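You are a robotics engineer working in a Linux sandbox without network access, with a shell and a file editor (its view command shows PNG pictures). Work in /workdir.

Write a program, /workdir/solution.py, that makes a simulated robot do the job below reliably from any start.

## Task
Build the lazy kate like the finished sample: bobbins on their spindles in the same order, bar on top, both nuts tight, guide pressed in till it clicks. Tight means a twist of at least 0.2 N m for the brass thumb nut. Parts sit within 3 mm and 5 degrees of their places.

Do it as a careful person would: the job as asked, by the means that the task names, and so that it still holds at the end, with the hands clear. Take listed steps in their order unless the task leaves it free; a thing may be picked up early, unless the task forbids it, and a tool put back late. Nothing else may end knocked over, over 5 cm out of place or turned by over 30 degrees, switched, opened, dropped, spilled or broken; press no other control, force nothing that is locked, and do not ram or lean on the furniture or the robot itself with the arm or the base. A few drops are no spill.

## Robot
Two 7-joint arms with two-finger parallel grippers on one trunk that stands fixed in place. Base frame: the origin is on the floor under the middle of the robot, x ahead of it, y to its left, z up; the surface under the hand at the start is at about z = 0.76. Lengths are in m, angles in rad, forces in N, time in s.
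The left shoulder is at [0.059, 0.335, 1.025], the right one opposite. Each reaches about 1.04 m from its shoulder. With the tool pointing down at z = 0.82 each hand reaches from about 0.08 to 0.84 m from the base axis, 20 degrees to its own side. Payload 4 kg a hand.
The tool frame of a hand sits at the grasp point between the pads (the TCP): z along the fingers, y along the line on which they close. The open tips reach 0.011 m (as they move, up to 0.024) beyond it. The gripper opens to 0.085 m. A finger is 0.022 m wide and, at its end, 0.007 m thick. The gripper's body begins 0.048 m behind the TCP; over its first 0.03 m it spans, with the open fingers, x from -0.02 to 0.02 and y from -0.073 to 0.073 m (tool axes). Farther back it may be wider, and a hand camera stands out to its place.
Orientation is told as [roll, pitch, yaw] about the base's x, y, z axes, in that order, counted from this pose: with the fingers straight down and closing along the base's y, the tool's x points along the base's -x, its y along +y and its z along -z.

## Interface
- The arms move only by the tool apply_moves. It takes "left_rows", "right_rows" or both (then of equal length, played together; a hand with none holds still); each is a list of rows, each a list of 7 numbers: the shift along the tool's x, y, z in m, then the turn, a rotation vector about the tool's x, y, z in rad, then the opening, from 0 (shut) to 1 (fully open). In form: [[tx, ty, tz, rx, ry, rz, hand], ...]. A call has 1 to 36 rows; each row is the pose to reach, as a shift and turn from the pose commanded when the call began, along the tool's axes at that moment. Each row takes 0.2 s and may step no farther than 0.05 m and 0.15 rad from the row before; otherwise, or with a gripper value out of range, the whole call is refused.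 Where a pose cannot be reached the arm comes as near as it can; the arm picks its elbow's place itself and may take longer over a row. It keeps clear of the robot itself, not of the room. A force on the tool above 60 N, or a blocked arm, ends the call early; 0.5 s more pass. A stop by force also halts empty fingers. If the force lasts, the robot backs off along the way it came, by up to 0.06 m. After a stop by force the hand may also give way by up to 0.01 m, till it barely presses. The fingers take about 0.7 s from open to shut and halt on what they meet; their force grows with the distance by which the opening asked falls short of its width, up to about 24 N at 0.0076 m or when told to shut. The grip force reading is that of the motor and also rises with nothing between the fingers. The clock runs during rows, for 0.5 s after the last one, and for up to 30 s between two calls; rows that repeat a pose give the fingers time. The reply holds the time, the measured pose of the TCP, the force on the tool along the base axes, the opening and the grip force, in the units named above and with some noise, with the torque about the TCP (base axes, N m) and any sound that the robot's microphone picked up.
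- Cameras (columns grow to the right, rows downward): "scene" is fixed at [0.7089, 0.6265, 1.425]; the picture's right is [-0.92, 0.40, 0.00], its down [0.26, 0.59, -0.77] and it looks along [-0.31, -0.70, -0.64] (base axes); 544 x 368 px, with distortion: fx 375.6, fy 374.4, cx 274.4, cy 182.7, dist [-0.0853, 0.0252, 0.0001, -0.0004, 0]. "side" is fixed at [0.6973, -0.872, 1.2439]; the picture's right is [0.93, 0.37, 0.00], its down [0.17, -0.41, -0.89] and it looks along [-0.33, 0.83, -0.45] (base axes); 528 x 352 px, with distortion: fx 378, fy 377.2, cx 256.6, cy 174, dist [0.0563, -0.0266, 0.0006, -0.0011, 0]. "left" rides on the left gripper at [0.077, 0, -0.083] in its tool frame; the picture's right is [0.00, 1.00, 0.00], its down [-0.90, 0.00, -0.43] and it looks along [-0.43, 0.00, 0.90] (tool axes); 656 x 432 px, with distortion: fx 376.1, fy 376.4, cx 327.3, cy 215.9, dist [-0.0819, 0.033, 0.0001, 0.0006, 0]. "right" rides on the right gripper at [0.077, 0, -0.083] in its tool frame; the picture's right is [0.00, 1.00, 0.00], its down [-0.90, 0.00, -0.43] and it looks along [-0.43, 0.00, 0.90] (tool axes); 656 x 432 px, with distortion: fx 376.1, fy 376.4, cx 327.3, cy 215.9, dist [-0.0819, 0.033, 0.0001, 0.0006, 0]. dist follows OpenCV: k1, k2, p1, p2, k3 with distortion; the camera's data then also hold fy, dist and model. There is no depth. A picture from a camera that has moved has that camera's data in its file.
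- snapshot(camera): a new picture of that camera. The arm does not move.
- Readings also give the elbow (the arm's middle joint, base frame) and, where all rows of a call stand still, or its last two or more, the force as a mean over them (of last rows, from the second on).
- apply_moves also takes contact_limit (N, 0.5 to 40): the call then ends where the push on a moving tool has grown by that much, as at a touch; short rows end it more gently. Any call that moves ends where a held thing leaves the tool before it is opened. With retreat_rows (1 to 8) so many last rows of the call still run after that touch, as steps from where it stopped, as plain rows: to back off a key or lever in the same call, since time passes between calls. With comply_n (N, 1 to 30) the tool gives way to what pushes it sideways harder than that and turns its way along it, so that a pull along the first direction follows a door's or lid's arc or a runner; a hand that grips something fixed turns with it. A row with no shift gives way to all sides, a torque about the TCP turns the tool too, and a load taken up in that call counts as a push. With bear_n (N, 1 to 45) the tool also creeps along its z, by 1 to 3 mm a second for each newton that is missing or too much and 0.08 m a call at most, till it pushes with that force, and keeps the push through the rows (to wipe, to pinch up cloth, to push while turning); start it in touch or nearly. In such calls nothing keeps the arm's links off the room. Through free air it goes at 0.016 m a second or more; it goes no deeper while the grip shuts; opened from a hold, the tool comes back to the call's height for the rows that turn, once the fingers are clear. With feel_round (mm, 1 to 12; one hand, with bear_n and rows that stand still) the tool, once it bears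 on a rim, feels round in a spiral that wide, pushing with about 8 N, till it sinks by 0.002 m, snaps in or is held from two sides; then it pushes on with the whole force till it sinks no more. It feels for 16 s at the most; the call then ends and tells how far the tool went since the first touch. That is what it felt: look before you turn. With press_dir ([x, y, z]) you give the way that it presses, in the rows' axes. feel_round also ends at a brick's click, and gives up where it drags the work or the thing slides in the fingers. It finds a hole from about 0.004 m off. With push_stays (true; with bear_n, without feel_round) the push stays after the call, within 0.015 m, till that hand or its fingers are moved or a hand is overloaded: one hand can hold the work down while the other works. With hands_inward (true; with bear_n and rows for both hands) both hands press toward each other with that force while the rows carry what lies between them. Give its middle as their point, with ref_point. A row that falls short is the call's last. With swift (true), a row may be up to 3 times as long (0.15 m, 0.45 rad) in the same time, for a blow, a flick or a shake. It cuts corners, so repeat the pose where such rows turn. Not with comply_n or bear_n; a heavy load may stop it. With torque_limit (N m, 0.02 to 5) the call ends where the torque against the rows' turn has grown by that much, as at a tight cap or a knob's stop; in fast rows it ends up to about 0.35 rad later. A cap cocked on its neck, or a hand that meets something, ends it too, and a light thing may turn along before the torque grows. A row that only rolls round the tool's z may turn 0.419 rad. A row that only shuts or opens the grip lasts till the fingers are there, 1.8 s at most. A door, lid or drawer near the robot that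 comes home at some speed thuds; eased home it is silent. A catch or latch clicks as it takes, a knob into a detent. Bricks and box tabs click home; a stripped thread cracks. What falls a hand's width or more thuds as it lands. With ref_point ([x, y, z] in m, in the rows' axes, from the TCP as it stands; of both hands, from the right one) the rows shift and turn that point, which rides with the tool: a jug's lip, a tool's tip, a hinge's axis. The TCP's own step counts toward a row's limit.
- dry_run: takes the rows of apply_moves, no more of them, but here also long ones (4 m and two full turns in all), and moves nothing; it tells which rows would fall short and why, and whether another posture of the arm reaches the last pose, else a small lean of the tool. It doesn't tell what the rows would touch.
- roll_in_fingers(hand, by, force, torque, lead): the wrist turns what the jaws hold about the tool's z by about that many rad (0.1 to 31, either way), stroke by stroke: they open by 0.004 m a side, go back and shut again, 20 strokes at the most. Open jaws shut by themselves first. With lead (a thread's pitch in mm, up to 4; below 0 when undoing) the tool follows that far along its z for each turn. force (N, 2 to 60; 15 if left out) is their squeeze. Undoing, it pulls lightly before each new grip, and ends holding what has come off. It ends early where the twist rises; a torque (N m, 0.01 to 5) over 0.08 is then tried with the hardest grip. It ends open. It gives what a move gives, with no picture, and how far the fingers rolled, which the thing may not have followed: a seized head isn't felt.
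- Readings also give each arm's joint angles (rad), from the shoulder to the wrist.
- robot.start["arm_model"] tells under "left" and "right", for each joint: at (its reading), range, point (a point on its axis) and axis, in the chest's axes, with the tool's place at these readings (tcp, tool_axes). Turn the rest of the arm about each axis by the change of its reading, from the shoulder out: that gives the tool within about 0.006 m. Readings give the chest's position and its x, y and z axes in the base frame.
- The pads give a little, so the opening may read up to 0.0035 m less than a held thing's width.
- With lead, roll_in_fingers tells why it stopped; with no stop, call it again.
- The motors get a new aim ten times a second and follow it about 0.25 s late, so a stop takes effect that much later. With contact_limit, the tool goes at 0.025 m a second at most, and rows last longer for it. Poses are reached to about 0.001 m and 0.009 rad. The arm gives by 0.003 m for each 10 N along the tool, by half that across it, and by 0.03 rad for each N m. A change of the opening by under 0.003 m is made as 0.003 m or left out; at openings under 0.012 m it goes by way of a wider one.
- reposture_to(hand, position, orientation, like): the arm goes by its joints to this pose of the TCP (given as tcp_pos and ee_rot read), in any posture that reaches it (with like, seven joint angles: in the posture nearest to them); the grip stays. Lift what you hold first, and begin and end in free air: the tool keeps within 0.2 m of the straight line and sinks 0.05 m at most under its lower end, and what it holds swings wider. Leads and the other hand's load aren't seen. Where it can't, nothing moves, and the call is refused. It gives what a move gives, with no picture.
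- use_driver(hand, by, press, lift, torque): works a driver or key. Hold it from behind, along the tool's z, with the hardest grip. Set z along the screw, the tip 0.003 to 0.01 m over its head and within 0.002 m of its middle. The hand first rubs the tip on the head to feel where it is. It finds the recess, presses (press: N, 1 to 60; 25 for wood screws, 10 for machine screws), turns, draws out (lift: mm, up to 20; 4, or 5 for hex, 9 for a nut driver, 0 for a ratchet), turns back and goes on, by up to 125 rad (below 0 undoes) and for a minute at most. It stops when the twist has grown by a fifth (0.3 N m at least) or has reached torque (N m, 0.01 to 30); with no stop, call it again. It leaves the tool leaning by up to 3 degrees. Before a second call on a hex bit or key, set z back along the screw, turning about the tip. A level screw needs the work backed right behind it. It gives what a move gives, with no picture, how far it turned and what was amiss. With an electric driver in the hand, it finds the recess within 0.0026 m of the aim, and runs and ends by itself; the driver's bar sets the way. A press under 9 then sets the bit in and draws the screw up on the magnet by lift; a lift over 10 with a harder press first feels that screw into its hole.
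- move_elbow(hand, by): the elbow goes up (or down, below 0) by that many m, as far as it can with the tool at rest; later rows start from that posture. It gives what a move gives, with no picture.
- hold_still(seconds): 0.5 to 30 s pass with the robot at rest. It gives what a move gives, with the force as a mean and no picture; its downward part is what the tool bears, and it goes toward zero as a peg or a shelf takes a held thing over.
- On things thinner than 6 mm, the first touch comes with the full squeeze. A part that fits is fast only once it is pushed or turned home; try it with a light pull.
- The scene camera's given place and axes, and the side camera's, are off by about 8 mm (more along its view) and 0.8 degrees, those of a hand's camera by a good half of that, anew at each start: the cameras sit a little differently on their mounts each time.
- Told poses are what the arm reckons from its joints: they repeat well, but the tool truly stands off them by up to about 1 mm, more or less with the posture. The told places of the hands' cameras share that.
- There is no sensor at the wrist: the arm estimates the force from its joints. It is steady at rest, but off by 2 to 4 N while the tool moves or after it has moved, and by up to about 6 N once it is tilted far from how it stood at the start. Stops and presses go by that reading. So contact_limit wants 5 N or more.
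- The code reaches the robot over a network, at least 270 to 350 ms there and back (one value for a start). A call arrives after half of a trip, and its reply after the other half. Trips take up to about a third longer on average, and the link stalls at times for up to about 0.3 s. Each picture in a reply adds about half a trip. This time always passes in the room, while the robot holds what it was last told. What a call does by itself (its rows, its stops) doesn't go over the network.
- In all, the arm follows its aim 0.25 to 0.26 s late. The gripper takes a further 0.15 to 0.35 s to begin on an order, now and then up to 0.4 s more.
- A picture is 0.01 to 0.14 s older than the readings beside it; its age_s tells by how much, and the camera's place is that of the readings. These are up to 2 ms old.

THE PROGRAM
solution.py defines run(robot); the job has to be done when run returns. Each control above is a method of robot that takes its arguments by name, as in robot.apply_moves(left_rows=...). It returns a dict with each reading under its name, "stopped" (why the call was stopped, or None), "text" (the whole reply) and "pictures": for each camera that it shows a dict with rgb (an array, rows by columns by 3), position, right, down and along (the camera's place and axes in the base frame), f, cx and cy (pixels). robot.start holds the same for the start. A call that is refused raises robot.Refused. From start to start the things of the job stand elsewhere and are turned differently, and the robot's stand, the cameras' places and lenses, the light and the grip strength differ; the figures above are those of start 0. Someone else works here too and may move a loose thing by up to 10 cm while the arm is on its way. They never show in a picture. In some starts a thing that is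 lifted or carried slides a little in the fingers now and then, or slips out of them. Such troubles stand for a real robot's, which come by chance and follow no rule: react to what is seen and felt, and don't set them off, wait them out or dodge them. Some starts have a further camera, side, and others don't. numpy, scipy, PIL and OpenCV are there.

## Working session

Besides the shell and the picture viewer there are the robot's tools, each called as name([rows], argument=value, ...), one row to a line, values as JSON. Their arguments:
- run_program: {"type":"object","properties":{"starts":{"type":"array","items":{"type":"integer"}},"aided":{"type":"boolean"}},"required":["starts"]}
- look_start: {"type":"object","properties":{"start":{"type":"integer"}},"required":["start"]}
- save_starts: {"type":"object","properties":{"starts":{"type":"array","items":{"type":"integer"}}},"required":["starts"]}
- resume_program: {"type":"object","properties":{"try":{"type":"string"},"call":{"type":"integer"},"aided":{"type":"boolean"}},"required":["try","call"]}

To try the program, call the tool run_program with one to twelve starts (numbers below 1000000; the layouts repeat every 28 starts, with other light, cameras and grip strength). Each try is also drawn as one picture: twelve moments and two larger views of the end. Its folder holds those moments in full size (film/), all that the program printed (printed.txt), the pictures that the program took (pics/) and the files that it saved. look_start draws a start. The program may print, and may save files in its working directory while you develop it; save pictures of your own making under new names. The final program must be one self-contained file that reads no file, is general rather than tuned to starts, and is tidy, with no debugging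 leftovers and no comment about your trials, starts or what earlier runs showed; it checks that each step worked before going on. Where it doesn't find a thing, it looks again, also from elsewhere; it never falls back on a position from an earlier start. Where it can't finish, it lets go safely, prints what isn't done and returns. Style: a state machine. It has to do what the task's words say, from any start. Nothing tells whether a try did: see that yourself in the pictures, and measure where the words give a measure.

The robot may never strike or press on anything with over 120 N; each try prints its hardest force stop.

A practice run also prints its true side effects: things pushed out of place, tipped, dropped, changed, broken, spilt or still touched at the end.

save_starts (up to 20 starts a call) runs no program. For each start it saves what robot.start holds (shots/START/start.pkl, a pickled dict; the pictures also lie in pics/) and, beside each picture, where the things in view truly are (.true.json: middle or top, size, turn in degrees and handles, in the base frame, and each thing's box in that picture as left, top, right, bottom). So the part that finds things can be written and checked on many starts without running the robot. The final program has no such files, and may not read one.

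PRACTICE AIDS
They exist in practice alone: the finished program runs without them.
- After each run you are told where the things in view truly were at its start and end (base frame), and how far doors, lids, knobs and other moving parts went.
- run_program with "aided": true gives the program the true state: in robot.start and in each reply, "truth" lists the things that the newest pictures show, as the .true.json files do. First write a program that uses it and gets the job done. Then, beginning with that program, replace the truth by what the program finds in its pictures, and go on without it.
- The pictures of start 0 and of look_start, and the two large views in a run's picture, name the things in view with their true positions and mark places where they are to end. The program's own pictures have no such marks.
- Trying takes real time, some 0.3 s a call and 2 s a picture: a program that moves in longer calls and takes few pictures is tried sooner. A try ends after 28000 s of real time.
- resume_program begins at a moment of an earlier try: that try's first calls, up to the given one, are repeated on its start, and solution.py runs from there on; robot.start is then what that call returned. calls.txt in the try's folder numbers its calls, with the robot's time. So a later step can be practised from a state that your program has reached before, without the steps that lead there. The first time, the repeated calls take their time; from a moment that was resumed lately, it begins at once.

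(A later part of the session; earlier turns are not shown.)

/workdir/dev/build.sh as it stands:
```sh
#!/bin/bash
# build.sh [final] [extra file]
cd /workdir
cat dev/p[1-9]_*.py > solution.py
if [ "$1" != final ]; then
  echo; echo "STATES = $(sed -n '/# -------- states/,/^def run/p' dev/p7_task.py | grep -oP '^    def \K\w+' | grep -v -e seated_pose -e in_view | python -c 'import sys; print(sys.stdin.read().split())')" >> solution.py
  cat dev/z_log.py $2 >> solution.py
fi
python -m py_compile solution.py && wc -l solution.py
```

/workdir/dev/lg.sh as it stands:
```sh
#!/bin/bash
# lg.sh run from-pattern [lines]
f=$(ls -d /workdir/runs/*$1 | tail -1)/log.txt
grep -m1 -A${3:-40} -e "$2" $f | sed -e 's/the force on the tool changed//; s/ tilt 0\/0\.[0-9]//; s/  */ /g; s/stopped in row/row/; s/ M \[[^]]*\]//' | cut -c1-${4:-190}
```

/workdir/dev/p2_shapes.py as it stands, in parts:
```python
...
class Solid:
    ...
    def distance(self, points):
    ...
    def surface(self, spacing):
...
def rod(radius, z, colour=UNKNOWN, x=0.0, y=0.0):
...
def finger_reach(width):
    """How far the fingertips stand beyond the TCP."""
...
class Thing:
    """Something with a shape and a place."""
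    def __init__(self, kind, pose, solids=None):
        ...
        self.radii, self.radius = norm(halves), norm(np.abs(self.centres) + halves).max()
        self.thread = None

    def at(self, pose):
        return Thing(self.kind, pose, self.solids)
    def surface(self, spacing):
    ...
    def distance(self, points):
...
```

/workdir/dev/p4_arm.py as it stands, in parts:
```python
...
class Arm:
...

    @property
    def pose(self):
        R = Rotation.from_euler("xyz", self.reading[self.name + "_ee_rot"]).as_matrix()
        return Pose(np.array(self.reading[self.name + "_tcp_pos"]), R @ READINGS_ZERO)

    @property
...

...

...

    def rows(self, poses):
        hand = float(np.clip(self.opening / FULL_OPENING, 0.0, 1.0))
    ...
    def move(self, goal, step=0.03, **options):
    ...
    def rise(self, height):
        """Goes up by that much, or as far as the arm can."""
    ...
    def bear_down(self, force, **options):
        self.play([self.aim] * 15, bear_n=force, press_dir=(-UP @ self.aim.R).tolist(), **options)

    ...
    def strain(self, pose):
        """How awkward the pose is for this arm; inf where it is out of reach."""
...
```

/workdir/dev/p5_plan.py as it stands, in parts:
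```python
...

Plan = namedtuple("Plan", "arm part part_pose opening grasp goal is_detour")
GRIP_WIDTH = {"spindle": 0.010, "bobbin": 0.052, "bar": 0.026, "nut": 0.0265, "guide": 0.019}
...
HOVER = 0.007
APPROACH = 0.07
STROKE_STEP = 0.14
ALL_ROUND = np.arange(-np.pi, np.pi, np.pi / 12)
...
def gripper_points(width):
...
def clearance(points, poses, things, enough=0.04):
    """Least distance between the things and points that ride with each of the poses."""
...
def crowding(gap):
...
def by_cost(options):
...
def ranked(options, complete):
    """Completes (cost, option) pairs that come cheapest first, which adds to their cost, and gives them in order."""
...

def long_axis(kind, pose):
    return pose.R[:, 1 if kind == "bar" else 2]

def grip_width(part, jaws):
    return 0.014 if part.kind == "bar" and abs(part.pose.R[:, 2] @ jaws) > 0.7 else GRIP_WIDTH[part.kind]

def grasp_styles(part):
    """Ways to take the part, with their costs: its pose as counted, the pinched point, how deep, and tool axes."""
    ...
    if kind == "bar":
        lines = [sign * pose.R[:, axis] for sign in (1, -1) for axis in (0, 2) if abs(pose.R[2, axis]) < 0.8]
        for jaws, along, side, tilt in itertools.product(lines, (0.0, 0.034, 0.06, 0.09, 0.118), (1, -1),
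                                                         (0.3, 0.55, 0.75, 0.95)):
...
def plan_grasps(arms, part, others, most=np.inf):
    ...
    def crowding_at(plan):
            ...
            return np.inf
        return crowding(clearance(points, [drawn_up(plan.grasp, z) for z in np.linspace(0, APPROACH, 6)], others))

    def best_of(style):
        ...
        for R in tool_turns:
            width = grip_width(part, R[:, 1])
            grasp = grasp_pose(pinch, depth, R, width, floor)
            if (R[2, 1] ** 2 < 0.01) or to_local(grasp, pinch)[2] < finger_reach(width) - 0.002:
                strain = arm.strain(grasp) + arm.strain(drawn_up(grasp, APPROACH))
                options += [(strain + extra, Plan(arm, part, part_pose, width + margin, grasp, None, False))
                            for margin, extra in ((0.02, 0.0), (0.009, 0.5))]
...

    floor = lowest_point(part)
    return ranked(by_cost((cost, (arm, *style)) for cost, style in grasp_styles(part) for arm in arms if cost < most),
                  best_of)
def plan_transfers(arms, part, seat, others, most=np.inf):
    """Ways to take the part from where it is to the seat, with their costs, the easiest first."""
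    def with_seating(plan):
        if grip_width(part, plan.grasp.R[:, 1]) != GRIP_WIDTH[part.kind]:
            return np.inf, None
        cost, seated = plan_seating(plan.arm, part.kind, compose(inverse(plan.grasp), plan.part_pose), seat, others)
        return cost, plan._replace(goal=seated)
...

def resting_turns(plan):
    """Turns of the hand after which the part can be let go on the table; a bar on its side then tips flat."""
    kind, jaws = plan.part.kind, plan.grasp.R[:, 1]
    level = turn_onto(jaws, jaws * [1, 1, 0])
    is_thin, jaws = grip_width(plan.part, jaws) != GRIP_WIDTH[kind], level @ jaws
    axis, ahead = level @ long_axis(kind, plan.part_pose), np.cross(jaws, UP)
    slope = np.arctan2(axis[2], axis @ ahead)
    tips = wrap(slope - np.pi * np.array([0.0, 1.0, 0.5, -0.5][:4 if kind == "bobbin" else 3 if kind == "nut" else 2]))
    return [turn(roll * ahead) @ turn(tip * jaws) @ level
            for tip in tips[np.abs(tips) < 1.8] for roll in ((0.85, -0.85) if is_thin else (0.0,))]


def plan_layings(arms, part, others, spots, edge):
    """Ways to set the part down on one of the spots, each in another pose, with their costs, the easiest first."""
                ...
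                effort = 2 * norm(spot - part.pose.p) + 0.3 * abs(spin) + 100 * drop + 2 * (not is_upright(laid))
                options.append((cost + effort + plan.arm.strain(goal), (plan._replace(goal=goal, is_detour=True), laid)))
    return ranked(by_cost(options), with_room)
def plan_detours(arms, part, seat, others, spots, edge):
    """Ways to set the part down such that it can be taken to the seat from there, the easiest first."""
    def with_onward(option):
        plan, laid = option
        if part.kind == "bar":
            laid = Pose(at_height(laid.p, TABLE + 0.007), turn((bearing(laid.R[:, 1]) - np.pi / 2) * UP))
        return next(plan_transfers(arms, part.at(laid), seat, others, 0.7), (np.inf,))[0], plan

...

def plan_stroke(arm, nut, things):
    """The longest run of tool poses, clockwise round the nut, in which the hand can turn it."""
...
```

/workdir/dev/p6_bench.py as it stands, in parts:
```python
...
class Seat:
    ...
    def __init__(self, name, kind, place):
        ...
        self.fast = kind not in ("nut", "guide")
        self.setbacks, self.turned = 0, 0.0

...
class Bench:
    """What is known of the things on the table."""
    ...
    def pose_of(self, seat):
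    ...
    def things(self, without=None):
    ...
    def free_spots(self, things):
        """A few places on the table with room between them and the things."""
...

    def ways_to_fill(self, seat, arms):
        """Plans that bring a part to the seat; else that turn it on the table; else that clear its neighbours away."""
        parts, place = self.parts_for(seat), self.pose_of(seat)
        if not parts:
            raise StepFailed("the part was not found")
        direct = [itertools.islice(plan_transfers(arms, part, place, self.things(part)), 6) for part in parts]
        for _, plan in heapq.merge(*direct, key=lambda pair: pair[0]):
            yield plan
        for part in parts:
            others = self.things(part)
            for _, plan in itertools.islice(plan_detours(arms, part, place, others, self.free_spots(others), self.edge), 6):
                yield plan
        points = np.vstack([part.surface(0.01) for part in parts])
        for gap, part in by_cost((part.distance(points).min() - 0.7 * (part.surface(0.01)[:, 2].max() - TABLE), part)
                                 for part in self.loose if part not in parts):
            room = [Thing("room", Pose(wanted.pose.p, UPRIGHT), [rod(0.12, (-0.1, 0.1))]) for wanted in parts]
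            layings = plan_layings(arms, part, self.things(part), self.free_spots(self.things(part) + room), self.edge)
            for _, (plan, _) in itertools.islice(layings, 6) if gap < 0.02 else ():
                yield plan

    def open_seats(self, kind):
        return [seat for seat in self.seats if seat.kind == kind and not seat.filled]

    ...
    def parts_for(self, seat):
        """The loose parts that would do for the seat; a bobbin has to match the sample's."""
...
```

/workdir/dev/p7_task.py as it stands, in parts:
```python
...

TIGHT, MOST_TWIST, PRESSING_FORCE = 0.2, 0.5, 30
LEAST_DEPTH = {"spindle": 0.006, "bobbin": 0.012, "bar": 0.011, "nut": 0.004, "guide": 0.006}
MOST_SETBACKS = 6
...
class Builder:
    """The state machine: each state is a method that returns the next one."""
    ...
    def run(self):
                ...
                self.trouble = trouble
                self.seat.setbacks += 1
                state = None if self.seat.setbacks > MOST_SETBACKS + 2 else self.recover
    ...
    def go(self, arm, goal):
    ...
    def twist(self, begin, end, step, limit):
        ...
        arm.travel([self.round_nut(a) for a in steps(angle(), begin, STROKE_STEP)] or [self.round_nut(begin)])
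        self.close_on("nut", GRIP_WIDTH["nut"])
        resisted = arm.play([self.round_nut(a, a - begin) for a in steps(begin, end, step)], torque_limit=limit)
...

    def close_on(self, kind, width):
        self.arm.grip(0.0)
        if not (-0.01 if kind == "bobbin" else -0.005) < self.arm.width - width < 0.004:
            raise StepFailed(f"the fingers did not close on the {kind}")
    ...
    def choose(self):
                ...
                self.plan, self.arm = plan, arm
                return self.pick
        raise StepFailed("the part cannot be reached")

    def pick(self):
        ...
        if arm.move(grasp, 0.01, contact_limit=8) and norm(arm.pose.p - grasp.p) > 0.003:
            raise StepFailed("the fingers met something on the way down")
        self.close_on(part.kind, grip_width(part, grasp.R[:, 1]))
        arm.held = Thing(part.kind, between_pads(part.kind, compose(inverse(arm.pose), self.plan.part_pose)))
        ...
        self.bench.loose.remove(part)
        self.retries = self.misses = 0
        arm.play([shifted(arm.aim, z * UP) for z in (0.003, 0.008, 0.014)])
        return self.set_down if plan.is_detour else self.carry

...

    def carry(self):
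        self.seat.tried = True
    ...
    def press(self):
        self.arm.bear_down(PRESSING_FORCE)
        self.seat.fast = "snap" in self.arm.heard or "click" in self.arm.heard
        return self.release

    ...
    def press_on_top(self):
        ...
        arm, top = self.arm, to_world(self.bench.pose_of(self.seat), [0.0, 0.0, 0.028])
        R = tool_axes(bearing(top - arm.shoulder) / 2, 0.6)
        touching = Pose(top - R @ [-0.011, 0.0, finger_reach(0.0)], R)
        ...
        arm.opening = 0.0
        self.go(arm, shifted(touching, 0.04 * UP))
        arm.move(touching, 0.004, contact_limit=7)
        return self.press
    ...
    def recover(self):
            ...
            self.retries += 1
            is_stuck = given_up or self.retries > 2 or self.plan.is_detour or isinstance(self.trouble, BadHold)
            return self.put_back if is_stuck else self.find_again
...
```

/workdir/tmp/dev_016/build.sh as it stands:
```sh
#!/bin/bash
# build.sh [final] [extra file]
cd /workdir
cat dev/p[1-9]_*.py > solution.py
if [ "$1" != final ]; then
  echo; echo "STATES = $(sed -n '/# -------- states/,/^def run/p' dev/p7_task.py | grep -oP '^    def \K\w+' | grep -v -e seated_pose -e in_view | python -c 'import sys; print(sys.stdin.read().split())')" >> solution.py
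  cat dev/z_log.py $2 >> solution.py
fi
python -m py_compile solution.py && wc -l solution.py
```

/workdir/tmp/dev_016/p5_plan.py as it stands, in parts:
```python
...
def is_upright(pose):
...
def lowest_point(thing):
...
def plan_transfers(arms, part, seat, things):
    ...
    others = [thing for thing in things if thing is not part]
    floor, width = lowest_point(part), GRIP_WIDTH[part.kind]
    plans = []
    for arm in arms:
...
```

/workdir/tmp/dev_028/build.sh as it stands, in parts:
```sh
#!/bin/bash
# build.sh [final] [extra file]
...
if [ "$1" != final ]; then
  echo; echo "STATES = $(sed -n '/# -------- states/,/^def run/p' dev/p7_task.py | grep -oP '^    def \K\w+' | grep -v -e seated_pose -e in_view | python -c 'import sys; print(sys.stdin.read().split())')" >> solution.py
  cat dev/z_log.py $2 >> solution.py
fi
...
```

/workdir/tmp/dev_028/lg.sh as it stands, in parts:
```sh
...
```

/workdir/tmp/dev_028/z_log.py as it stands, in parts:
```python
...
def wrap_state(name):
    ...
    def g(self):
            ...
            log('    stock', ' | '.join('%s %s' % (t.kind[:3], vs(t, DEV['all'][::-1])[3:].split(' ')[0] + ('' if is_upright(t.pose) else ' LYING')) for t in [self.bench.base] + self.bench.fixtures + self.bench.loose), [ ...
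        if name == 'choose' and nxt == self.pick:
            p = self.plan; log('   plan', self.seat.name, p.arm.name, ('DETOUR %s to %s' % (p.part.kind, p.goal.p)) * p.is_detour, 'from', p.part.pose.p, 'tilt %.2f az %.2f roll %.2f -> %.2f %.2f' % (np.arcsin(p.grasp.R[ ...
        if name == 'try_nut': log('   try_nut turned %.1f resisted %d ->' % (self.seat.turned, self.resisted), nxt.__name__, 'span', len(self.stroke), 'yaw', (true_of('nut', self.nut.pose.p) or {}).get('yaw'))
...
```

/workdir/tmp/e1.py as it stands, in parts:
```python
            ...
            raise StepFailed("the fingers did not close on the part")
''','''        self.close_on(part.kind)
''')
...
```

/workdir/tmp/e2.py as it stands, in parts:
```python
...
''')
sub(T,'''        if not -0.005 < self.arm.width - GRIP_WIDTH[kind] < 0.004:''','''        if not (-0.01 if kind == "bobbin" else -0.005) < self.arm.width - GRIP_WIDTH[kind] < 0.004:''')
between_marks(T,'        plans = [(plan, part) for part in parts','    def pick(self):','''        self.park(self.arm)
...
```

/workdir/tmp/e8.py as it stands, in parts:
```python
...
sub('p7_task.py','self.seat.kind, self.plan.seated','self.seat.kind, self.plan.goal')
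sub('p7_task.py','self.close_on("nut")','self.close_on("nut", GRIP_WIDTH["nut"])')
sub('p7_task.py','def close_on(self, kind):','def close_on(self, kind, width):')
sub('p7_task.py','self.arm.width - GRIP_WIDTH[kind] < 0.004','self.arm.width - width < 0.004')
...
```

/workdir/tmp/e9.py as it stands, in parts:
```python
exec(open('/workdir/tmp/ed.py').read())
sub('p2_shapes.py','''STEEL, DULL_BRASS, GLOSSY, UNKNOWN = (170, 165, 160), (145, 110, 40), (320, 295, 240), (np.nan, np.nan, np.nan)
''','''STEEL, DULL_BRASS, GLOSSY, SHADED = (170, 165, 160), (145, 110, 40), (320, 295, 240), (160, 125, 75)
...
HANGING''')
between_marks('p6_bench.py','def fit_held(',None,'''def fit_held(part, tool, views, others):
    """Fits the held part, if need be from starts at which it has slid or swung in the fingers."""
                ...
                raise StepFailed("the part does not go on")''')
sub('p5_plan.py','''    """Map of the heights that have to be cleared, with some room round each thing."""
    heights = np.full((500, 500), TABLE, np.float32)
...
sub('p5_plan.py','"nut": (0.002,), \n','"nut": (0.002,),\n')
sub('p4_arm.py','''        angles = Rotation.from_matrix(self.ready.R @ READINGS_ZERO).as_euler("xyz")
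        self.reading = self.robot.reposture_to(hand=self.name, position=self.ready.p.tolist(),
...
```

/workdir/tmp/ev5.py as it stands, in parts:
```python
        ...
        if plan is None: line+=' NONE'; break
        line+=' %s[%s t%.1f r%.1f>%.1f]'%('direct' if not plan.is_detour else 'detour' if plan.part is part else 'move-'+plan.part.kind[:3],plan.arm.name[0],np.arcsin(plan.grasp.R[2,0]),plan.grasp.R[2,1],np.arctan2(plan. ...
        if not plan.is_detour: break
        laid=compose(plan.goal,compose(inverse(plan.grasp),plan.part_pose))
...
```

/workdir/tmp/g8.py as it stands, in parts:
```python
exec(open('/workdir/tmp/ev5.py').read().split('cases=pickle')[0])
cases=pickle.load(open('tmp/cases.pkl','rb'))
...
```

```bash
cd /workdir; cat > tmp/e10.py <<'E'
exec(open('/workdir/tmp/ed.py').read())
sub('p7_task.py','''        self.arm.bear_down(PRESSING_FORCE)
''','''        self.arm.bear_down(PRESSING_FORCE)
        self.arm.bear_down(2)
''')
# ---- plans name what is done with the part
sub('p5_plan.py','"arm part part_pose opening grasp goal is_detour"','"arm part part_pose opening grasp goal purpose"')
sub('p5_plan.py','grasp, None, False))','grasp, None, "seat"))')
sub('p5_plan.py','plan._replace(goal=goal, is_detour=True)','plan._replace(goal=goal, purpose="lay")')
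# ---- a bar on its side is dragged flat instead of being grasped
between_marks('p5_plan.py','def grip_width(','def grasp_styles(','')
sub('p5_plan.py','''        lines = [sign * pose.R[:, axis] for sign in (1, -1) for axis in (0, 2) if abs(pose.R[2, axis]) < 0.8]
''','''        lines = (pose.R[:, 0], -pose.R[:, 0]) if is_upright(pose) else ()
''')
sub('p5_plan.py','''            width = grip_width(part, R[:, 1])
''','')
sub('p5_plan.py','''    floor = lowest_point(part)
    return ranked(''','''    floor, width = lowest_point(part), GRIP_WIDTH[part.kind]
    return ranked(''')
sub('p5_plan.py','''        if grip_width(part, plan.grasp.R[:, 1]) != GRIP_WIDTH[part.kind]:
            return np.inf, None
''','')
between_marks('p5_plan.py','def resting_turns(','def plan_layings(','''def resting_turns(plan):
    """Turns of the hand after which the part can be let go on the table."""
    kind, jaws = plan.part.kind, plan.grasp.R[:, 1]
    level = turn_onto(jaws, jaws * [1, 1, 0])
    axis, jaws = level @ long_axis(kind, plan.part_pose), level @ jaws
    restings = {"bobbin": (0.0, 1.0, 0.5, -0.5), "nut": (0.0, 1.0, 0.5)}.get(kind, (0.0, 1.0))
    tips = wrap(np.arctan2(axis[2], axis @ np.cross(jaws, UP)) - np.pi * np.array(restings))
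    return [turn(tip * jaws) @ level for tip in tips if abs(tip) < 1.8]


''')
sub('p5_plan.py','''        if part.kind == "bar":
            laid = Pose(at_height(laid.p, TABLE + 0.007), turn((bearing(laid.R[:, 1]) - np.pi / 2) * UP))
''','')
sub('p5_plan.py','def plan_stroke(','''def touching(point, azimuth, tilt):
    """Tool pose with the lower edge of the shut fingertips on the point."""
    R = tool_axes(azimuth, tilt)
    return Pose(point - R @ [-0.011, 0.0, finger_reach(0.0)], R)


def plan_drags(arms, part, others, edge):
    """Ways to draw the part into the open with the shut fingertips on top of it, with their costs, the easiest first."""
    def with_room(plan):
        way = between(plan.grasp, plan.goal, 0.012, 1.0) + [drawn_up(plan.grasp, z) for z in (0.0, 0.02, 0.04, APPROACH)]
        return crowding(clearance(gripper_points(0.0), way, others)), plan

    load, axis, options = part.surface(0.005), long_axis(part.kind, part.pose), []
    top = load[load[:, 2] > load[:, 2].max() - 0.002].mean(0)
    fixed = [thing for thing in others if thing.kind != "nut"]
    for way in map(heading, ALL_ROUND):
        gaps = [clearance(load + share * DRAG * way, [HERE], fixed, 0.03) for share in (0.3, 0.6, 1.0)]
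        if min(gaps) < -0.002 or load[:, 0].min() + DRAG * way[0] < edge + 0.03:
            continue
        along = abs(axis @ way)
        cost = 100 * (0.03 - gaps[-1]) + (10 * along if part.kind == "bar" else 1 - along)
        for arm, azimuth, tilt in itertools.product(arms, ALL_ROUND, (0.1, 0.35, 0.6, 0.85)):
            start = touching(top + 0.003 * way, azimuth, tilt)
            plan = Plan(arm, part, part.pose, 0.0, start, shifted(start, DRAG * way), "drag")
            options.append((cost + tilt + arm.strain(plan.grasp) + arm.strain(plan.goal), plan))
    return ranked(by_cost(options), with_room)


def plan_stroke(''')
sub('p5_plan.py','APPROACH = 0.07\n','APPROACH, DRAG = 0.07, 0.045\n')
between_marks('p6_bench.py','    def ways_to_fill(','    def open_seats(','''    def ways_to_fill(self, seat, arms):
        """Plans that bring a part to the seat; else that turn it over, clear its neighbours away or draw it out."""
        parts, place = self.parts_for(seat), self.pose_of(seat)
        if not parts:
            raise StepFailed("the part was not found")
        direct = [plan_transfers(arms, part, place, self.things(part)) for part in parts]
        yield from best_few(heapq.merge(*map(functools.partial(best_few, keep_costs=True), direct)))
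        for part in parts:
            others = self.things(part)
            yield from best_few(plan_detours(arms, part, place, others, self.free_spots(others), self.edge))
        points = np.vstack([part.surface(0.01) for part in parts])
        room = [Thing("room", Pose(part.pose.p, UPRIGHT), [rod(0.12, (-0.1, 0.1))]) for part in parts]
        for gap, part in by_cost((part.distance(points).min() - 0.7 * (part.surface(0.01)[:, 2].max() - TABLE), part)
                                 for part in self.loose if part not in parts):
            others = self.things(part)
            if gap < 0.02:
                yield from (plan for plan, _ in best_few(plan_layings(arms, part, others, self.free_spots(others + room),
                                                                      self.edge)))
        for part in parts:
            yield from best_few(plan_drags(arms, part, self.things(part), self.edge))

''')
sub('p6_bench.py','''        direct = [plan_transfers(arms, part, place, self.things(part)) for part in parts]
        yield from best_few(heapq.merge(*map(functools.partial(best_few, keep_costs=True), direct)))
''','''        direct = [plan_transfers(arms, part, place, self.things(part)) for part in parts]
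        yield from best_few(heapq.merge(*direct, key=lambda pair: pair[0]), 6 * len(parts))
''')
sub('p5_plan.py','def long_axis(','''def best_few(ranking, count=6):
    return (option for _, option in itertools.islice(ranking, count))


def long_axis(''')
sub('p7_task.py','''                return self.pick
''','''                return self.drag if plan.purpose == "drag" else self.pick
''')
sub('p7_task.py','self.close_on(part.kind, grip_width(part, grasp.R[:, 1]))','self.close_on(part.kind)')
sub('p7_task.py','self.close_on("nut", GRIP_WIDTH["nut"])','self.close_on("nut")')
sub('p7_task.py','def close_on(self, kind, width):','def close_on(self, kind):')
sub('p7_task.py','< self.arm.width - width < 0.004','< self.arm.width - GRIP_WIDTH[kind] < 0.004')
sub('p7_task.py','self.set_down if plan.is_detour else','self.set_down if plan.purpose == "lay" else')
sub('p7_task.py','self.plan.is_detour or isinstance','self.plan.purpose == "lay" or isinstance')
sub('p7_task.py','''    def carry(self):''','''    def drag(self):
        """Draws a part that cannot be grasped into the open; a bar on its side tips flat on the way."""
        arm, plan = self.arm, self.plan
        arm.opening = 0.0
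        self.go(arm, drawn_up(plan.grasp, 0.03))
        arm.move(plan.grasp, 0.004, contact_limit=7)
        arm.bear_down(DRAGGING_FORCE)
        arm.move(shifted(arm.aim, plan.goal.p - plan.grasp.p), 0.003, bear_n=DRAGGING_FORCE, press_dir=arm.downward)
        arm.rise(0.05)
        self.seat.setbacks += 1
        return self.survey if self.seat.setbacks <= MOST_SETBACKS else self.finish

    def carry(self):''')
sub('p7_task.py','TIGHT, MOST_TWIST, PRESSING_FORCE = 0.2, 0.5, 30','TIGHT, MOST_TWIST, PRESSING_FORCE, DRAGGING_FORCE = 0.2, 0.5, 30, 6')
sub('p4_arm.py','press_dir=(-UP @ self.aim.R).tolist(), **options)','press_dir=self.downward, **options)')
sub('p4_arm.py','''    def rows(self''','''    @property
    def downward(self):
        return (-UP @ self.aim.R).tolist()

    def rows(self''')
between_marks('p7_task.py','''        R = tool_axes(bearing(top - arm.shoulder) / 2''','''        self.seat.setbacks += 1''','''        on_top = touching(top, bearing(top - arm.shoulder) / 2, 0.6)
''')
sub('p7_task.py','''shifted(touching, 0.04 * UP))
        arm.move(touching,''','''shifted(on_top, 0.04 * UP))
        arm.move(on_top,''')
sub('z_log.py',"nxt == self.pick:","nxt in (self.pick, self.drag):")
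sub('z_log.py',"('DETOUR %s to %s' % (p.part.kind, p.goal.p)) * p.is_detour","('%s %s to %s' % (p.purpose.upper(), p.part.kind, p.goal.p)) * (p.purpose != 'seat')")
s=open('tmp/ev5.py').read()
s=s.replace("'direct' if not plan.is_detour else 'detour'","'direct' if plan.purpose=='seat' else 'DRAG%s'%mm(plan.goal.p-plan.grasp.p) if plan.purpose=='drag' else 'detour'").replace("if not plan.is_detour: break","if plan.purpose=='seat': break")
open('tmp/ev5.py','w').write(s)
E
python tmp/e10.py; (python tmp/ev5.py 0 bar nut > tmp/o0) & python tmp/ev5.py 1 bar nut > tmp/o1; wait; cat tmp/o0 tmp/o1
```

```text
196/18 nut t39 (-29.5,-161.3,-18.1): DRAG(-43.5,11.6,0.0)[r t0.3 r0.0>0.3] direct[r t0.3 r-0.0>1.0] 25s
201/9 bar t0 (-54.9,-6.1,5.7): direct[l t0.9 r0.0>0.9] 3s
208/13 bar t0 (-68.5,-80.4,6.3): direct[r t0.7 r0.0>0.8] 3s
216/18 nut t90 (-163.9,-30.3,-15.6): direct[r t-0.7 r0.0>0.9] 4s
221/14 bar t128 (-98.9,-82.5,-13.6): move-nut[r t0.3 r0.0>0.4] DRAG(-43.5,-11.6,0.0)[l t0.1 r0.0>0.1] direct[l t0.6 r0.0>0.6] 18s
198/13 bar t90 (-117.5,-0.1,-16.4): move-nut[r t0.3 r0.0>0.4] move-nut[l t0.3 r0.0>0.4] DRAG(-22.5,-39.0,0.0)[l t0.1 r0.0>0.1] direct[l t0.9 r-0.0>0.9] 14s
203/11 bar t180 (-47.7,-6.5,5.1): direct[r t0.7 r-0.0>0.7] 2s
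211/8 bar t0 (-45.8,-33.9,6.7): direct[l t0.9 r0.0>0.9] 3s
216/19 nut t0 (-23.0,95.5,7.7): direct[l t0.2 r0.0>0.2] 6s
223/12 bar t90 (-90.9,-6.3,-16.7): move-nut[r t0.3 r0.0>0.4] DRAG(-45.0,-0.0,0.0)[r t0.1 r-0.0>0.1] direct[r t0.8 r0.0>0.7] 7s
```

```bash
cd /workdir; cat > tmp/g9.py <<'E'
exec(open('/workdir/tmp/ev5.py').read().split('cases=pickle')[0])
cases=pickle.load(open('tmp/cases.pkl','rb'))
for s,n,k,t in [c for c in cases if '%d/%d'%c[:2] in sys.argv[1:]]:
    c=np.array(t['centre'])
    for f in sorted(glob.glob(f'runs/027_start{s}/state*_choose.pkl')):
        b=old_state(f); part=[p for p in b.bench.loose if p.kind==k and norm(p.pose.p-c)<0.006]
        if part: break
    print(f); part=part[0]; bench=b.bench; others=bench.things(part)
    print([(o.kind,mm(o.pose.p-bench.base.pose.p)) for o in bench.loose])
    for c_,p in itertools.islice(plan_drags(b.arms,part,others,bench.edge),4): print('%.2f'%c_,p.arm.name,mm(p.goal.p-p.grasp.p))
E
python tmp/g9.py 198/13 221/14 223/12 196/18
```

```text
runs/027_start196/state1047_choose.pkl
[('nut', '(-128.8,-117.8,-20.8)'), ('guide', '(-70.6,282.6,-3.0)'), ('nut', '(-29.5,-161.3,-18.1)'), ('bobbin', '(-137.5,183.7,0.9)'), ('spindle', '(-84.5,222.7,-24.1)'), ('bobbin', '(-138.5,137.7,19.9)')]
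5.35 right (-43.5,11.6,0.0)
5.44 right (-45.0,0.0,0.0)
5.69 left (-43.5,11.6,0.0)
5.82 left (-45.0,0.0,0.0)
runs/027_start198/state0839_choose.pkl
[('bar', '(-117.0,0.7,-15.6)'), ('nut', '(-121.4,-117.7,-21.1)'), ('nut', '(-161.3,36.3,-21.0)'), ('guide', '(-168.0,108.7,-2.2)')]
9.92 left (-22.5,-39.0,0.0)
9.92 left (-22.5,-39.0,0.0)
9.94 left (-22.5,-39.0,0.0)
9.95 left (-22.5,-39.0,0.0)
runs/027_start221/state1014_choose.pkl
[('nut', '(-148.8,-61.7,-21.0)'), ('nut', '(-111.2,-158.8,-21.3)'), ('guide', '(-62.6,352.0,-1.7)'), ('bar', '(-98.9,-82.5,-13.6)'), ('spindle', '(57.1,-38.5,5.4)')]
1.43 left (-43.5,-11.6,0.0)
1.45 left (-43.5,-11.6,0.0)
1.55 right (-43.5,-11.6,0.0)
1.57 left (-43.5,-11.6,0.0)
runs/027_start223/state0766_choose.pkl
[('bar', '(-90.2,-5.9,-16.0)'), ('nut', '(-108.7,-388.3,-21.7)'), ('nut', '(-140.2,-54.1,-21.0)'), ('guide', '(-87.2,193.7,-18.4)'), ('bobbin', '(-149.9,238.7,19.3)'), ('spindle', '(-122.9,204.7,-24.7)')]
3.45 right (-45.0,-0.0,0.0)
3.57 right (-45.0,-0.0,0.0)
3.60 left (-45.0,0.0,0.0)
3.62 right (-45.0,0.0,0.0)
```

```bash
cd /workdir; cat > tmp/x7.py <<'E'

def prepare(b):
    global Plan
    import glob
    _P = Plan
    class Plan(tuple):
        def __new__(c, *a): return None
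    t = b.robot.start['t']
    for run, call in (('027_start223', 766), ('027_start196', 1047), ('027_start221', 1014)):
        if abs(float(open('/workdir/runs/%s/calls.txt' % run).read().split('\n')[call - 1].split()[1]) - t) < 0.3:
            restore(b, '/workdir/runs/%s/state%04d_choose.pkl' % (run, call))
    Plan = _P
    for p in b.bench.loose: p.thread = None
    b.seat.setbacks = 0
    _check = Builder.check
    def check(self):
        _check(self); return None
    Builder.check = check
    DEV['verbose'] = False
E
dev/build.sh dev tmp/x7.py; for r in 223:766 196:1047; do sed -n "$((${r#*:}-1)),$((${r#*:}+1))p" runs/027_start${r%:*}/calls.txt; done
```

```text
1978 solution.py
765 1369.9 s apply_moves
766 1370.2 s snapshot
767 1379.1 s dry_run
1046 1908.1 s apply_moves
1047 1908.5 s snapshot
1048 1915.8 s dry_run
```

resume_program(try="027_start223", call=766, aided=true)

```text
start 223: the program ran to its end; ended at 1993 s after 306 calls; force stops 0; side effects: none; picture: runs/030_start223/film.png
truly, at the start (base frame, m): wooden spindle middle [0.705, 0.273, 0.84], turned -84.0 degrees; red bobbin middle [0.585, 0.179, 0.809], turned -105.0 degrees; wooden spindle middle [0.711, 0.224, 0.84], turned -84.0 degrees; yellow bobbin middle [0.604, 0.333, 0.809], turned 34.0 degrees; wooden spindle middle [0.716, 0.174, 0.84], turned -84.0 degrees; blue bobbin middle [0.566, 0.088, 0.809], turned -154.0 degrees; top bar middle [0.572, -0.304, 0.767], turned -94.0 degrees; brass thumb nut middle [0.627, -0.449, 0.768], turned 13.0 degrees; brass thumb nut middle [0.595, -0.115, 0.768], turned 172.0 degrees; white thread guide middle [0.647, 0.135, 0.769], turned 97.0 degrees; spindle stand middle [0.713, 0.199, 0.776], turned -84.0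 degrees; lazy kate base middle [0.713, -0.06, 0.842], turned -90.0 degrees
truly, at the end (base frame, m): wooden spindle middle [0.612, 0.145, 0.765], turned 169.0 degrees; red bobbin middle [0.585, 0.179, 0.809], turned -105.0 degrees; wooden spindle middle [0.735, -0.128, 0.843], turned -90.0 degrees; yellow bobbin middle [0.736, -0.06, 0.838], turned 24.0 degrees; wooden spindle middle [0.735, -0.06, 0.843], turned 161.0 degrees; blue bobbin middle [0.736, -0.128, 0.838], turned -170.0 degrees; top bar middle [0.634, -0.067, 0.767], turned -93.0 degrees; brass thumb nut middle [0.627, -0.449, 0.768], turned 13.0 degrees; brass thumb nut middle [0.59, -0.26, 0.768], turned 174.0 degrees; white thread guide middle [0.648, 0.134, 0.77], turned 98.0 degrees; finished sample kate middle [0.733, -0.365, 0.854], turned -90.0 degrees
truly, parts that move: ball winder crank turns from 0 (shut) to 360 (open) degrees: 0 at the start, 0 to 0 on the way, 0 at the end
top bar: the fingers met something on the way down
top bar: the fingers met something on the way down
top bar: the fingers met something on the way down
top bar: the part was not found
top bar: the part was not found
Not done: top bar, right nut, left nut, thread guide
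..........
```

resume_program(try="027_start196", call=1047, aided=true)

```text
start 196: the program ran to its end; ended at 1972 s after 32 calls; force stops 0; side effects: none; picture: runs/031_start196/film.png
truly, at the start (base frame, m): wooden spindle middle [0.628, 0.303, 0.84], turned -73.0 degrees; red bobbin middle [0.496, 0.077, 0.809], turned 10.0 degrees; wooden spindle middle [0.642, 0.255, 0.84], turned -73.0 degrees; yellow bobbin middle [0.484, 0.208, 0.809], turned -56.0 degrees; wooden spindle middle [0.657, 0.207, 0.84], turned -73.0 degrees; blue bobbin middle [0.468, 0.305, 0.809], turned -171.0 degrees; top bar middle [0.484, -0.348, 0.767], turned -90.0 degrees; brass thumb nut middle [0.513, -0.178, 0.768], turned -10.0 degrees; brass thumb nut middle [0.462, -0.038, 0.768], turned -155.0 degrees; white thread guide middle [0.564, 0.222, 0.788], turned -47.0 degrees; spindle stand middle [0.65, 0.231, 0.776], turned -73.0 degrees; lazy kate base middle [0.613, -0.06, 0.842], turned -90.0 degrees; finished sample kate middle [0.633, -0.365, 0.854], turned -90.0 degrees
truly, at the end (base frame, m): wooden spindle middle [0.635, -0.06, 0.843], turned -60.0 degrees; red bobbin middle [0.496, 0.077, 0.809], turned 9.0 degrees; wooden spindle middle [0.635, -0.128, 0.843], turned -73.0 degrees; yellow bobbin middle [0.634, -0.061, 0.838], turned -179.0 degrees; wooden spindle middle [0.55, 0.162, 0.765], turned -35.0 degrees; blue bobbin middle [0.497, 0.123, 0.79], turned 56.0 degrees; top bar middle [0.635, -0.061, 0.904], turned -90.0 degrees; brass thumb nut middle [0.635, -0.175, 0.925], turned -12.0 degrees; brass thumb nut middle [0.605, -0.222, 0.771], turned 18.0 degrees; white thread guide middle [0.564, 0.222, 0.788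], turned -47.0 degrees; lazy kate base middle [0.613, -0.06, 0.842], turned -90.0 degrees; finished sample kate middle [0.633, -0.365, 0.854], turned -90.0 degrees; ball winder core middle [0.84, -0.03, 0.807], turned -90.0 degrees; ball winder core middle [0.9, -0.11, 0.807], turned -90.0 degrees; spindle stand middle [0.65, 0.231, 0.776], turned -73.0 degrees; ball winder crank middle [0.76, -0.47, 0.823], turned to 0.0 degrees (shut 0.0, open 360.0)
truly, parts that move: ball winder crank turns from 0 (shut) to 360 (open) degrees: 0 at the start, 0 to 0 on the way, 0 at the end; ball winder chuck turns from 0 (shut) to 360 (open) degrees: 0 at the start, 0 to 0 on the way, 0 at the end
Not done: right nut, left nut, thread guide
..........
```

```bash
cd /workdir; dev/lg.sh 030_start223 'plan' 60 230
```

```text
[770 1380s] plan top bar right LAY nut to [ 0.5865 -0.2606 0.7891] from [ 0.5947 -0.1137 0.7687] tilt 0.35 az 0.26 roll 0.00 -> 0.35 0.26
[773 1388s] pick nut [0] share 0.91 n148 moved (-0.2,0.3,0.1) err(-0.5,1.6,0.8)
[777 1397s] SET_DOWN top bar
[782 1408s] SURVEY top bar
[820 1458s] stock bas (0.1,0.4,0.0) | sam (-1.0,1.0,0.0) | sta (-0.5,-0.7,0.3) | nut (-0.5,1.1,0.3) | nut (-0.7,0.6,0.1) | gui (-0.5,-0.1,1.6) LYING | bar (0.2,0.4,0.4) LYING [0, 0, 0]
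[820 1458s] cpu 33
[823 1493s] plan top bar right DRAG bar to [ 0.592 -0.0497 0.8114] from [ 0.6442 -0.0656 0.7734] tilt 0.10 az 2.09 roll -0.00 -> 0.10 2.09
[823 1493s] DRAG top bar
[827 1511s] call right {'bear_n': 6} p [0.6372, -0.0493, 0.8109] F [-0.3, -0.6, 6.0] w 0.0 
[828 1515s] call right {'bear_n': 6} p [0.5922, -0.0497, 0.7943] F [1.4, 0.9, 0.6] w 0.0 
[829 1517s] SURVEY top bar
[867 1568s] stock bas (0.2,0.4,0.0) | sam (-0.8,0.8,0.0) | sta (-0.6,-0.8,0.5) | bar (-0.4,1.1,-0.5) | nut (-0.4,1.3,0.2) | nut (-0.8,0.6,0.1) | gui (-0.6,-0.1,1.2) LYING [0, 0, 0]
[867 1568s] cpu 13
[870 1585s] plan top bar right from [ 0.6336 -0.0659 0.7665] tilt 0.95 az 1.52 roll -0.00 -> 0.95 1.57
[873 1595s] pick bar [25] share 0.89 n180 moved (0.0,1.2,-0.5) err(-0.3,2.3,-1.0)
[877 1603s] call right {'contact_limit': 8} p [0.6262, -0.1941, 0.8021] F [0.0, -0.5, -0.2] w 0.0346 row 7 (): 
[877 1603s] !! FAILED pick StepFailed('the fingers met something on the way down')
[877 1603s] RECOVER top bar
[881 1612s] SURVEY top bar
[919 1664s] stock bas (-0.8,0.3,0.0) | sam (-0.9,1.1,0.0) | sta (-0.4,-0.9,0.6) | bar (-0.5,1.2,-0.5) | nut (-0.5,1.3,0.4) | nut (-0.7,0.6,0.0) | gui (-0.4,0.1,1.2) LYING [0, 0, 0]
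[919 1664s] cpu 15
[922 1688s] reposture_to left {'hand': 'left'} p [0.4396, 0.4498, 1.0997] F [0.6, -0.9, 0.1] w 0.0851 
[923 1688s] plan top bar right from [ 0.6335 -0.0658 0.7665] tilt 0.95 az 1.52 roll -0.00 -> 0.95 1.57
[926 1698s] pick bar [38] share 0.89 n180 moved (0.1,1.3,-0.3) err(-0.4,2.5,-0.8)
[929 1705s] call right {'contact_limit': 8} p [0.6277, -0.1938, 0.8044] F [0.8, 0.8, 2.4] w 0.0355 row 7 (): 
[929 1705s] !! FAILED pick StepFailed('the fingers met something on the way down')
[929 1705s] RECOVER top bar
[933 1715s] SURVEY top bar
[971 1766s] stock bas (-0.8,0.3,0.0) | sam (-1.0,0.9,0.0) | sta (-0.5,-0.7,0.3) | bar (-0.3,1.2,-0.6) | nut (-0.4,1.1,0.2) | nut (-0.6,0.6,0.2) | gui (-0.4,0.0,1.1) LYING [0, 0, 0]
[971 1766s] cpu 14
[974 1785s] plan top bar right from [ 0.6337 -0.0658 0.7664] tilt 0.95 az 1.52 roll -0.00 -> 0.95 1.57
[977 1794s] pick bar [51] share 0.91 n180 moved (-0.1,1.7,-0.6) err(-0.4,2.9,-1.2)
[982 1803s] call right {'contact_limit': 8} p [0.626, -0.1927, 0.8018] F [-1.5, -2.5, 1.0] w 0.0349 row 7 (): 
[982 1803s] !! FAILED pick StepFailed('the fingers met something on the way down')
[982 1803s] RECOVER top bar
[986 1813s] SURVEY top bar
[1013 1855s] reposture_to right {'hand': 'right'} p [0.4401, -0.4505, 1.0999] F [0.3, -0.5, 3.0] w 0.0851 
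[1025 1868s] stock bas (-0.6,0.3,0.0) | sam (-0.7,1.0,0.0) | sta (-0.5,-1.0,0.2) | nut (-0.1,1.3,0.3) | nut (-0.7,0.9,0.1) | gui (-0.3,0.0,2.1) LYING [0, 0, 0]
[1025 1868s] cpu 27
[1027 1900s] !! FAILED choose StepFailed('the part was not found')
[1027 1900s] RECOVER top bar
[1029 1902s] SURVEY top bar
[1067 1953s] stock bas (-0.8,0.5,0.0) | sam (-1.1,1.2,0.0) | sta (-0.4,-0.6,0.5) | nut (-0.5,1.3,0.2) | nut (-1.1,0.7,-0.1) | gui (-0.4,0.2,1.2) LYING [0, 0, 0]
[1067 1953s] cpu 28
[1070 1990s] reposture_to left {'hand': 'left'} p [0.4401, 0.4503, 1.1005] F [-0.6, -0.2, -1.8] w 0.0851 
[1070 1990s] !! FAILED choose StepFailed('the part was not found')
[1070 1990s] RECOVER top bar
[1072 1993s] FINISH top bar
[1072 1993s] END ['top bar', 'right nut', 'left nut', 'thread guide']
```

```bash
cd /workdir; cat > tmp/e11.py <<'E'
exec(open('/workdir/tmp/ed.py').read())
sub('p2_shapes.py','''        self.thread = None

    def at(''','''        self.thread, self.room_wanted = None, 0.0

    def at(''')
sub('p5_plan.py','''        return crowding(clearance(points, [drawn_up(plan.grasp, z) for z in np.linspace(0, APPROACH, 6)], others))
''','''        way = [drawn_up(plan.grasp, z) for z in np.linspace(0, APPROACH, 6)]
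        return crowding(clearance(points, way, others) - part.room_wanted)
''')
sub('p6_bench.py','self.setbacks, self.turned = 0, 0.0','self.setbacks, self.bumps, self.turned = 0, 0, 0.0')
sub('p6_bench.py','''        direct = [plan_transfers(''','''        for part in parts:
            part.room_wanted = 0.004 * seat.bumps
        direct = [plan_transfers(''')
sub('p6_bench.py','''        for part in parts:
            yield from best_few(plan_drags(''','''        for part in parts:
            if part.kind in ("bar", "nut") or not is_upright(part.pose):
                yield from best_few(plan_drags(''')
sub('p7_task.py','''            raise StepFailed("the fingers met something on the way down")''','''            self.seat.bumps += 1
            self.bench.doubted.remove(part)
            raise StepFailed("the fingers met something on the way down")''')
sub('p7_task.py','''        self.retries = self.misses = 0
''','''        self.retries = self.misses = self.seat.bumps = 0
''')
sub('p7_task.py','plan.goal.p - plan.grasp.p), 0.003, bear_n','plan.goal.p - plan.grasp.p), 0.0015, bear_n')
s=open('tmp/x7.py').read()
s=s.replace("    for p in b.bench.loose: p.thread = None\n","""    for p in b.bench.loose: p.thread = None
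    for p in b.bench.things(): p.room_wanted = 0.0
    for x in b.bench.seats: x.bumps = 0
    if t > 1900 and t < 1910: b.bench.loose = [p for p in b.bench.loose if p.kind != 'nut' or p.pose.p[0] > 0.58]; _ts = Bench.take_stock
""").replace("    _check =","""    if 1900 < t < 1910:
        def ts(self, views):
            _ts(self, views); self.loose = [p for p in self.loose if p.kind != 'nut' or norm(p.pose.p[:2] - [0.506, -0.178]) > 0.012]
        Bench.take_stock = ts
    _check =""")
open('tmp/x7.py','w').write(s)
E
python tmp/e11.py; dev/build.sh dev tmp/x7.py
```

```text
1991 solution.py
```

resume_program(try="027_start196", call=1047, aided=true)

```text
start 196: the program ran to its end; ended at 2632 s after 304 calls; force stops 0; side effects: none; picture: runs/032_start196/film.png
truly, at the start (base frame, m): wooden spindle middle [0.628, 0.303, 0.84], turned -73.0 degrees; red bobbin middle [0.496, 0.077, 0.809], turned 10.0 degrees; wooden spindle middle [0.642, 0.255, 0.84], turned -73.0 degrees; yellow bobbin middle [0.484, 0.208, 0.809], turned -56.0 degrees; wooden spindle middle [0.657, 0.207, 0.84], turned -73.0 degrees; blue bobbin middle [0.468, 0.305, 0.809], turned -171.0 degrees; top bar middle [0.484, -0.348, 0.767], turned -90.0 degrees; brass thumb nut middle [0.513, -0.178, 0.768], turned -10.0 degrees; brass thumb nut middle [0.462, -0.038, 0.768], turned -155.0 degrees; white thread guide middle [0.564, 0.222, 0.788], turned -47.0 degrees; spindle stand middle [0.65, 0.231, 0.776], turned -73.0 degrees; lazy kate base middle [0.613, -0.06, 0.842], turned -90.0 degrees; finished sample kate middle [0.633, -0.365, 0.854], turned -90.0 degrees
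truly, at the end (base frame, m): wooden spindle middle [0.635, -0.06, 0.843], turned -60.0 degrees; red bobbin middle [0.496, 0.077, 0.809], turned 9.0 degrees; wooden spindle middle [0.635, -0.128, 0.843], turned -73.0 degrees; yellow bobbin middle [0.634, -0.061, 0.838], turned -178.0 degrees; wooden spindle middle [0.55, 0.162, 0.765], turned -35.0 degrees; blue bobbin middle [0.497, 0.123, 0.79], turned 56.0 degrees; top bar middle [0.635, -0.061, 0.904], turned -90.0 degrees; brass thumb nut middle [0.506, -0.178, 0.768], turned -15.0 degrees; brass thumb nut middle [0.629, -0.221, 0.768], turned 16.0 degrees; white thread guide middle [0.564, 0.222, 0.788], turned -47.0 degrees; finished sample kate middle [0.633, -0.365, 0.854], turned -90.0 degrees; ball winder crank middle [0.76, -0.47, 0.823], turned to 0.0 degrees (shut 0.0, open 360.0); spindle stand middle [0.65, 0.231, 0.776], turned -73.0 degrees
truly, parts that move: ball winder crank turns from 0 (shut) to 360 (open) degrees: 0 at the start, 0 to 0 on the way, 0 at the end; ball winder chuck turns from 0 (shut) to 360 (open) degrees: 0 at the start, 0 to 0 on the way, 0 at the end
Not done: right nut, left nut, thread guide
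..........
```

resume_program(try="027_start223", call=766, aided=true)

```text
start 223: the program ran to its end; ended at 1728 s after 179 calls; force stops 0; side effects: none; picture: runs/033_start223/film.png
truly, at the start (base frame, m): wooden spindle middle [0.705, 0.273, 0.84], turned -84.0 degrees; red bobbin middle [0.585, 0.179, 0.809], turned -105.0 degrees; wooden spindle middle [0.711, 0.224, 0.84], turned -84.0 degrees; yellow bobbin middle [0.604, 0.333, 0.809], turned 34.0 degrees; wooden spindle middle [0.716, 0.174, 0.84], turned -84.0 degrees; blue bobbin middle [0.566, 0.088, 0.809], turned -154.0 degrees; top bar middle [0.572, -0.304, 0.767], turned -94.0 degrees; brass thumb nut middle [0.627, -0.449, 0.768], turned 13.0 degrees; brass thumb nut middle [0.595, -0.115, 0.768], turned 172.0 degrees; white thread guide middle [0.647, 0.135, 0.769], turned 97.0 degrees; spindle stand middle [0.713, 0.199, 0.776], turned -84.0 degrees; lazy kate base middle [0.713, -0.06, 0.842], turned -90.0 degrees
truly, at the end (base frame, m): wooden spindle middle [0.612, 0.145, 0.765], turned 169.0 degrees; red bobbin middle [0.585, 0.179, 0.809], turned -105.0 degrees; wooden spindle middle [0.735, -0.128, 0.843], turned -90.0 degrees; yellow bobbin middle [0.736, -0.06, 0.838], turned 24.0 degrees; wooden spindle middle [0.735, -0.06, 0.843], turned 161.0 degrees; blue bobbin middle [0.736, -0.128, 0.838], turned -170.0 degrees; top bar middle [0.735, -0.06, 0.904], turned -90.0 degrees; brass thumb nut middle [0.627, -0.449, 0.768], turned 13.0 degrees; brass thumb nut middle [0.589, -0.26, 0.768], turned 173.0 degrees; white thread guide middle [0.648, 0.134, 0.77], turned 98.0 degrees; lazy kate base middle [0.713, -0.06, 0.842], turned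 -90.0 degrees; ball winder core middle [0.94, -0.03, 0.807], turned -90.0 degrees; ball winder core middle [1.0, -0.11, 0.807], turned -90.0 degrees; spindle stand middle [0.713, 0.199, 0.776], turned -84.0 degrees; finished sample kate middle [0.733, -0.365, 0.854], turned -90.0 degrees; empty spool middle [1.0, 0.11, 0.811], turned -90.0 degrees
truly, parts that move: ball winder crank turns from 0 (shut) to 360 (open) degrees: 0 at the start, 0 to 0 on the way, 0 at the end
Not done: right nut, left nut, thread guide
..........
```

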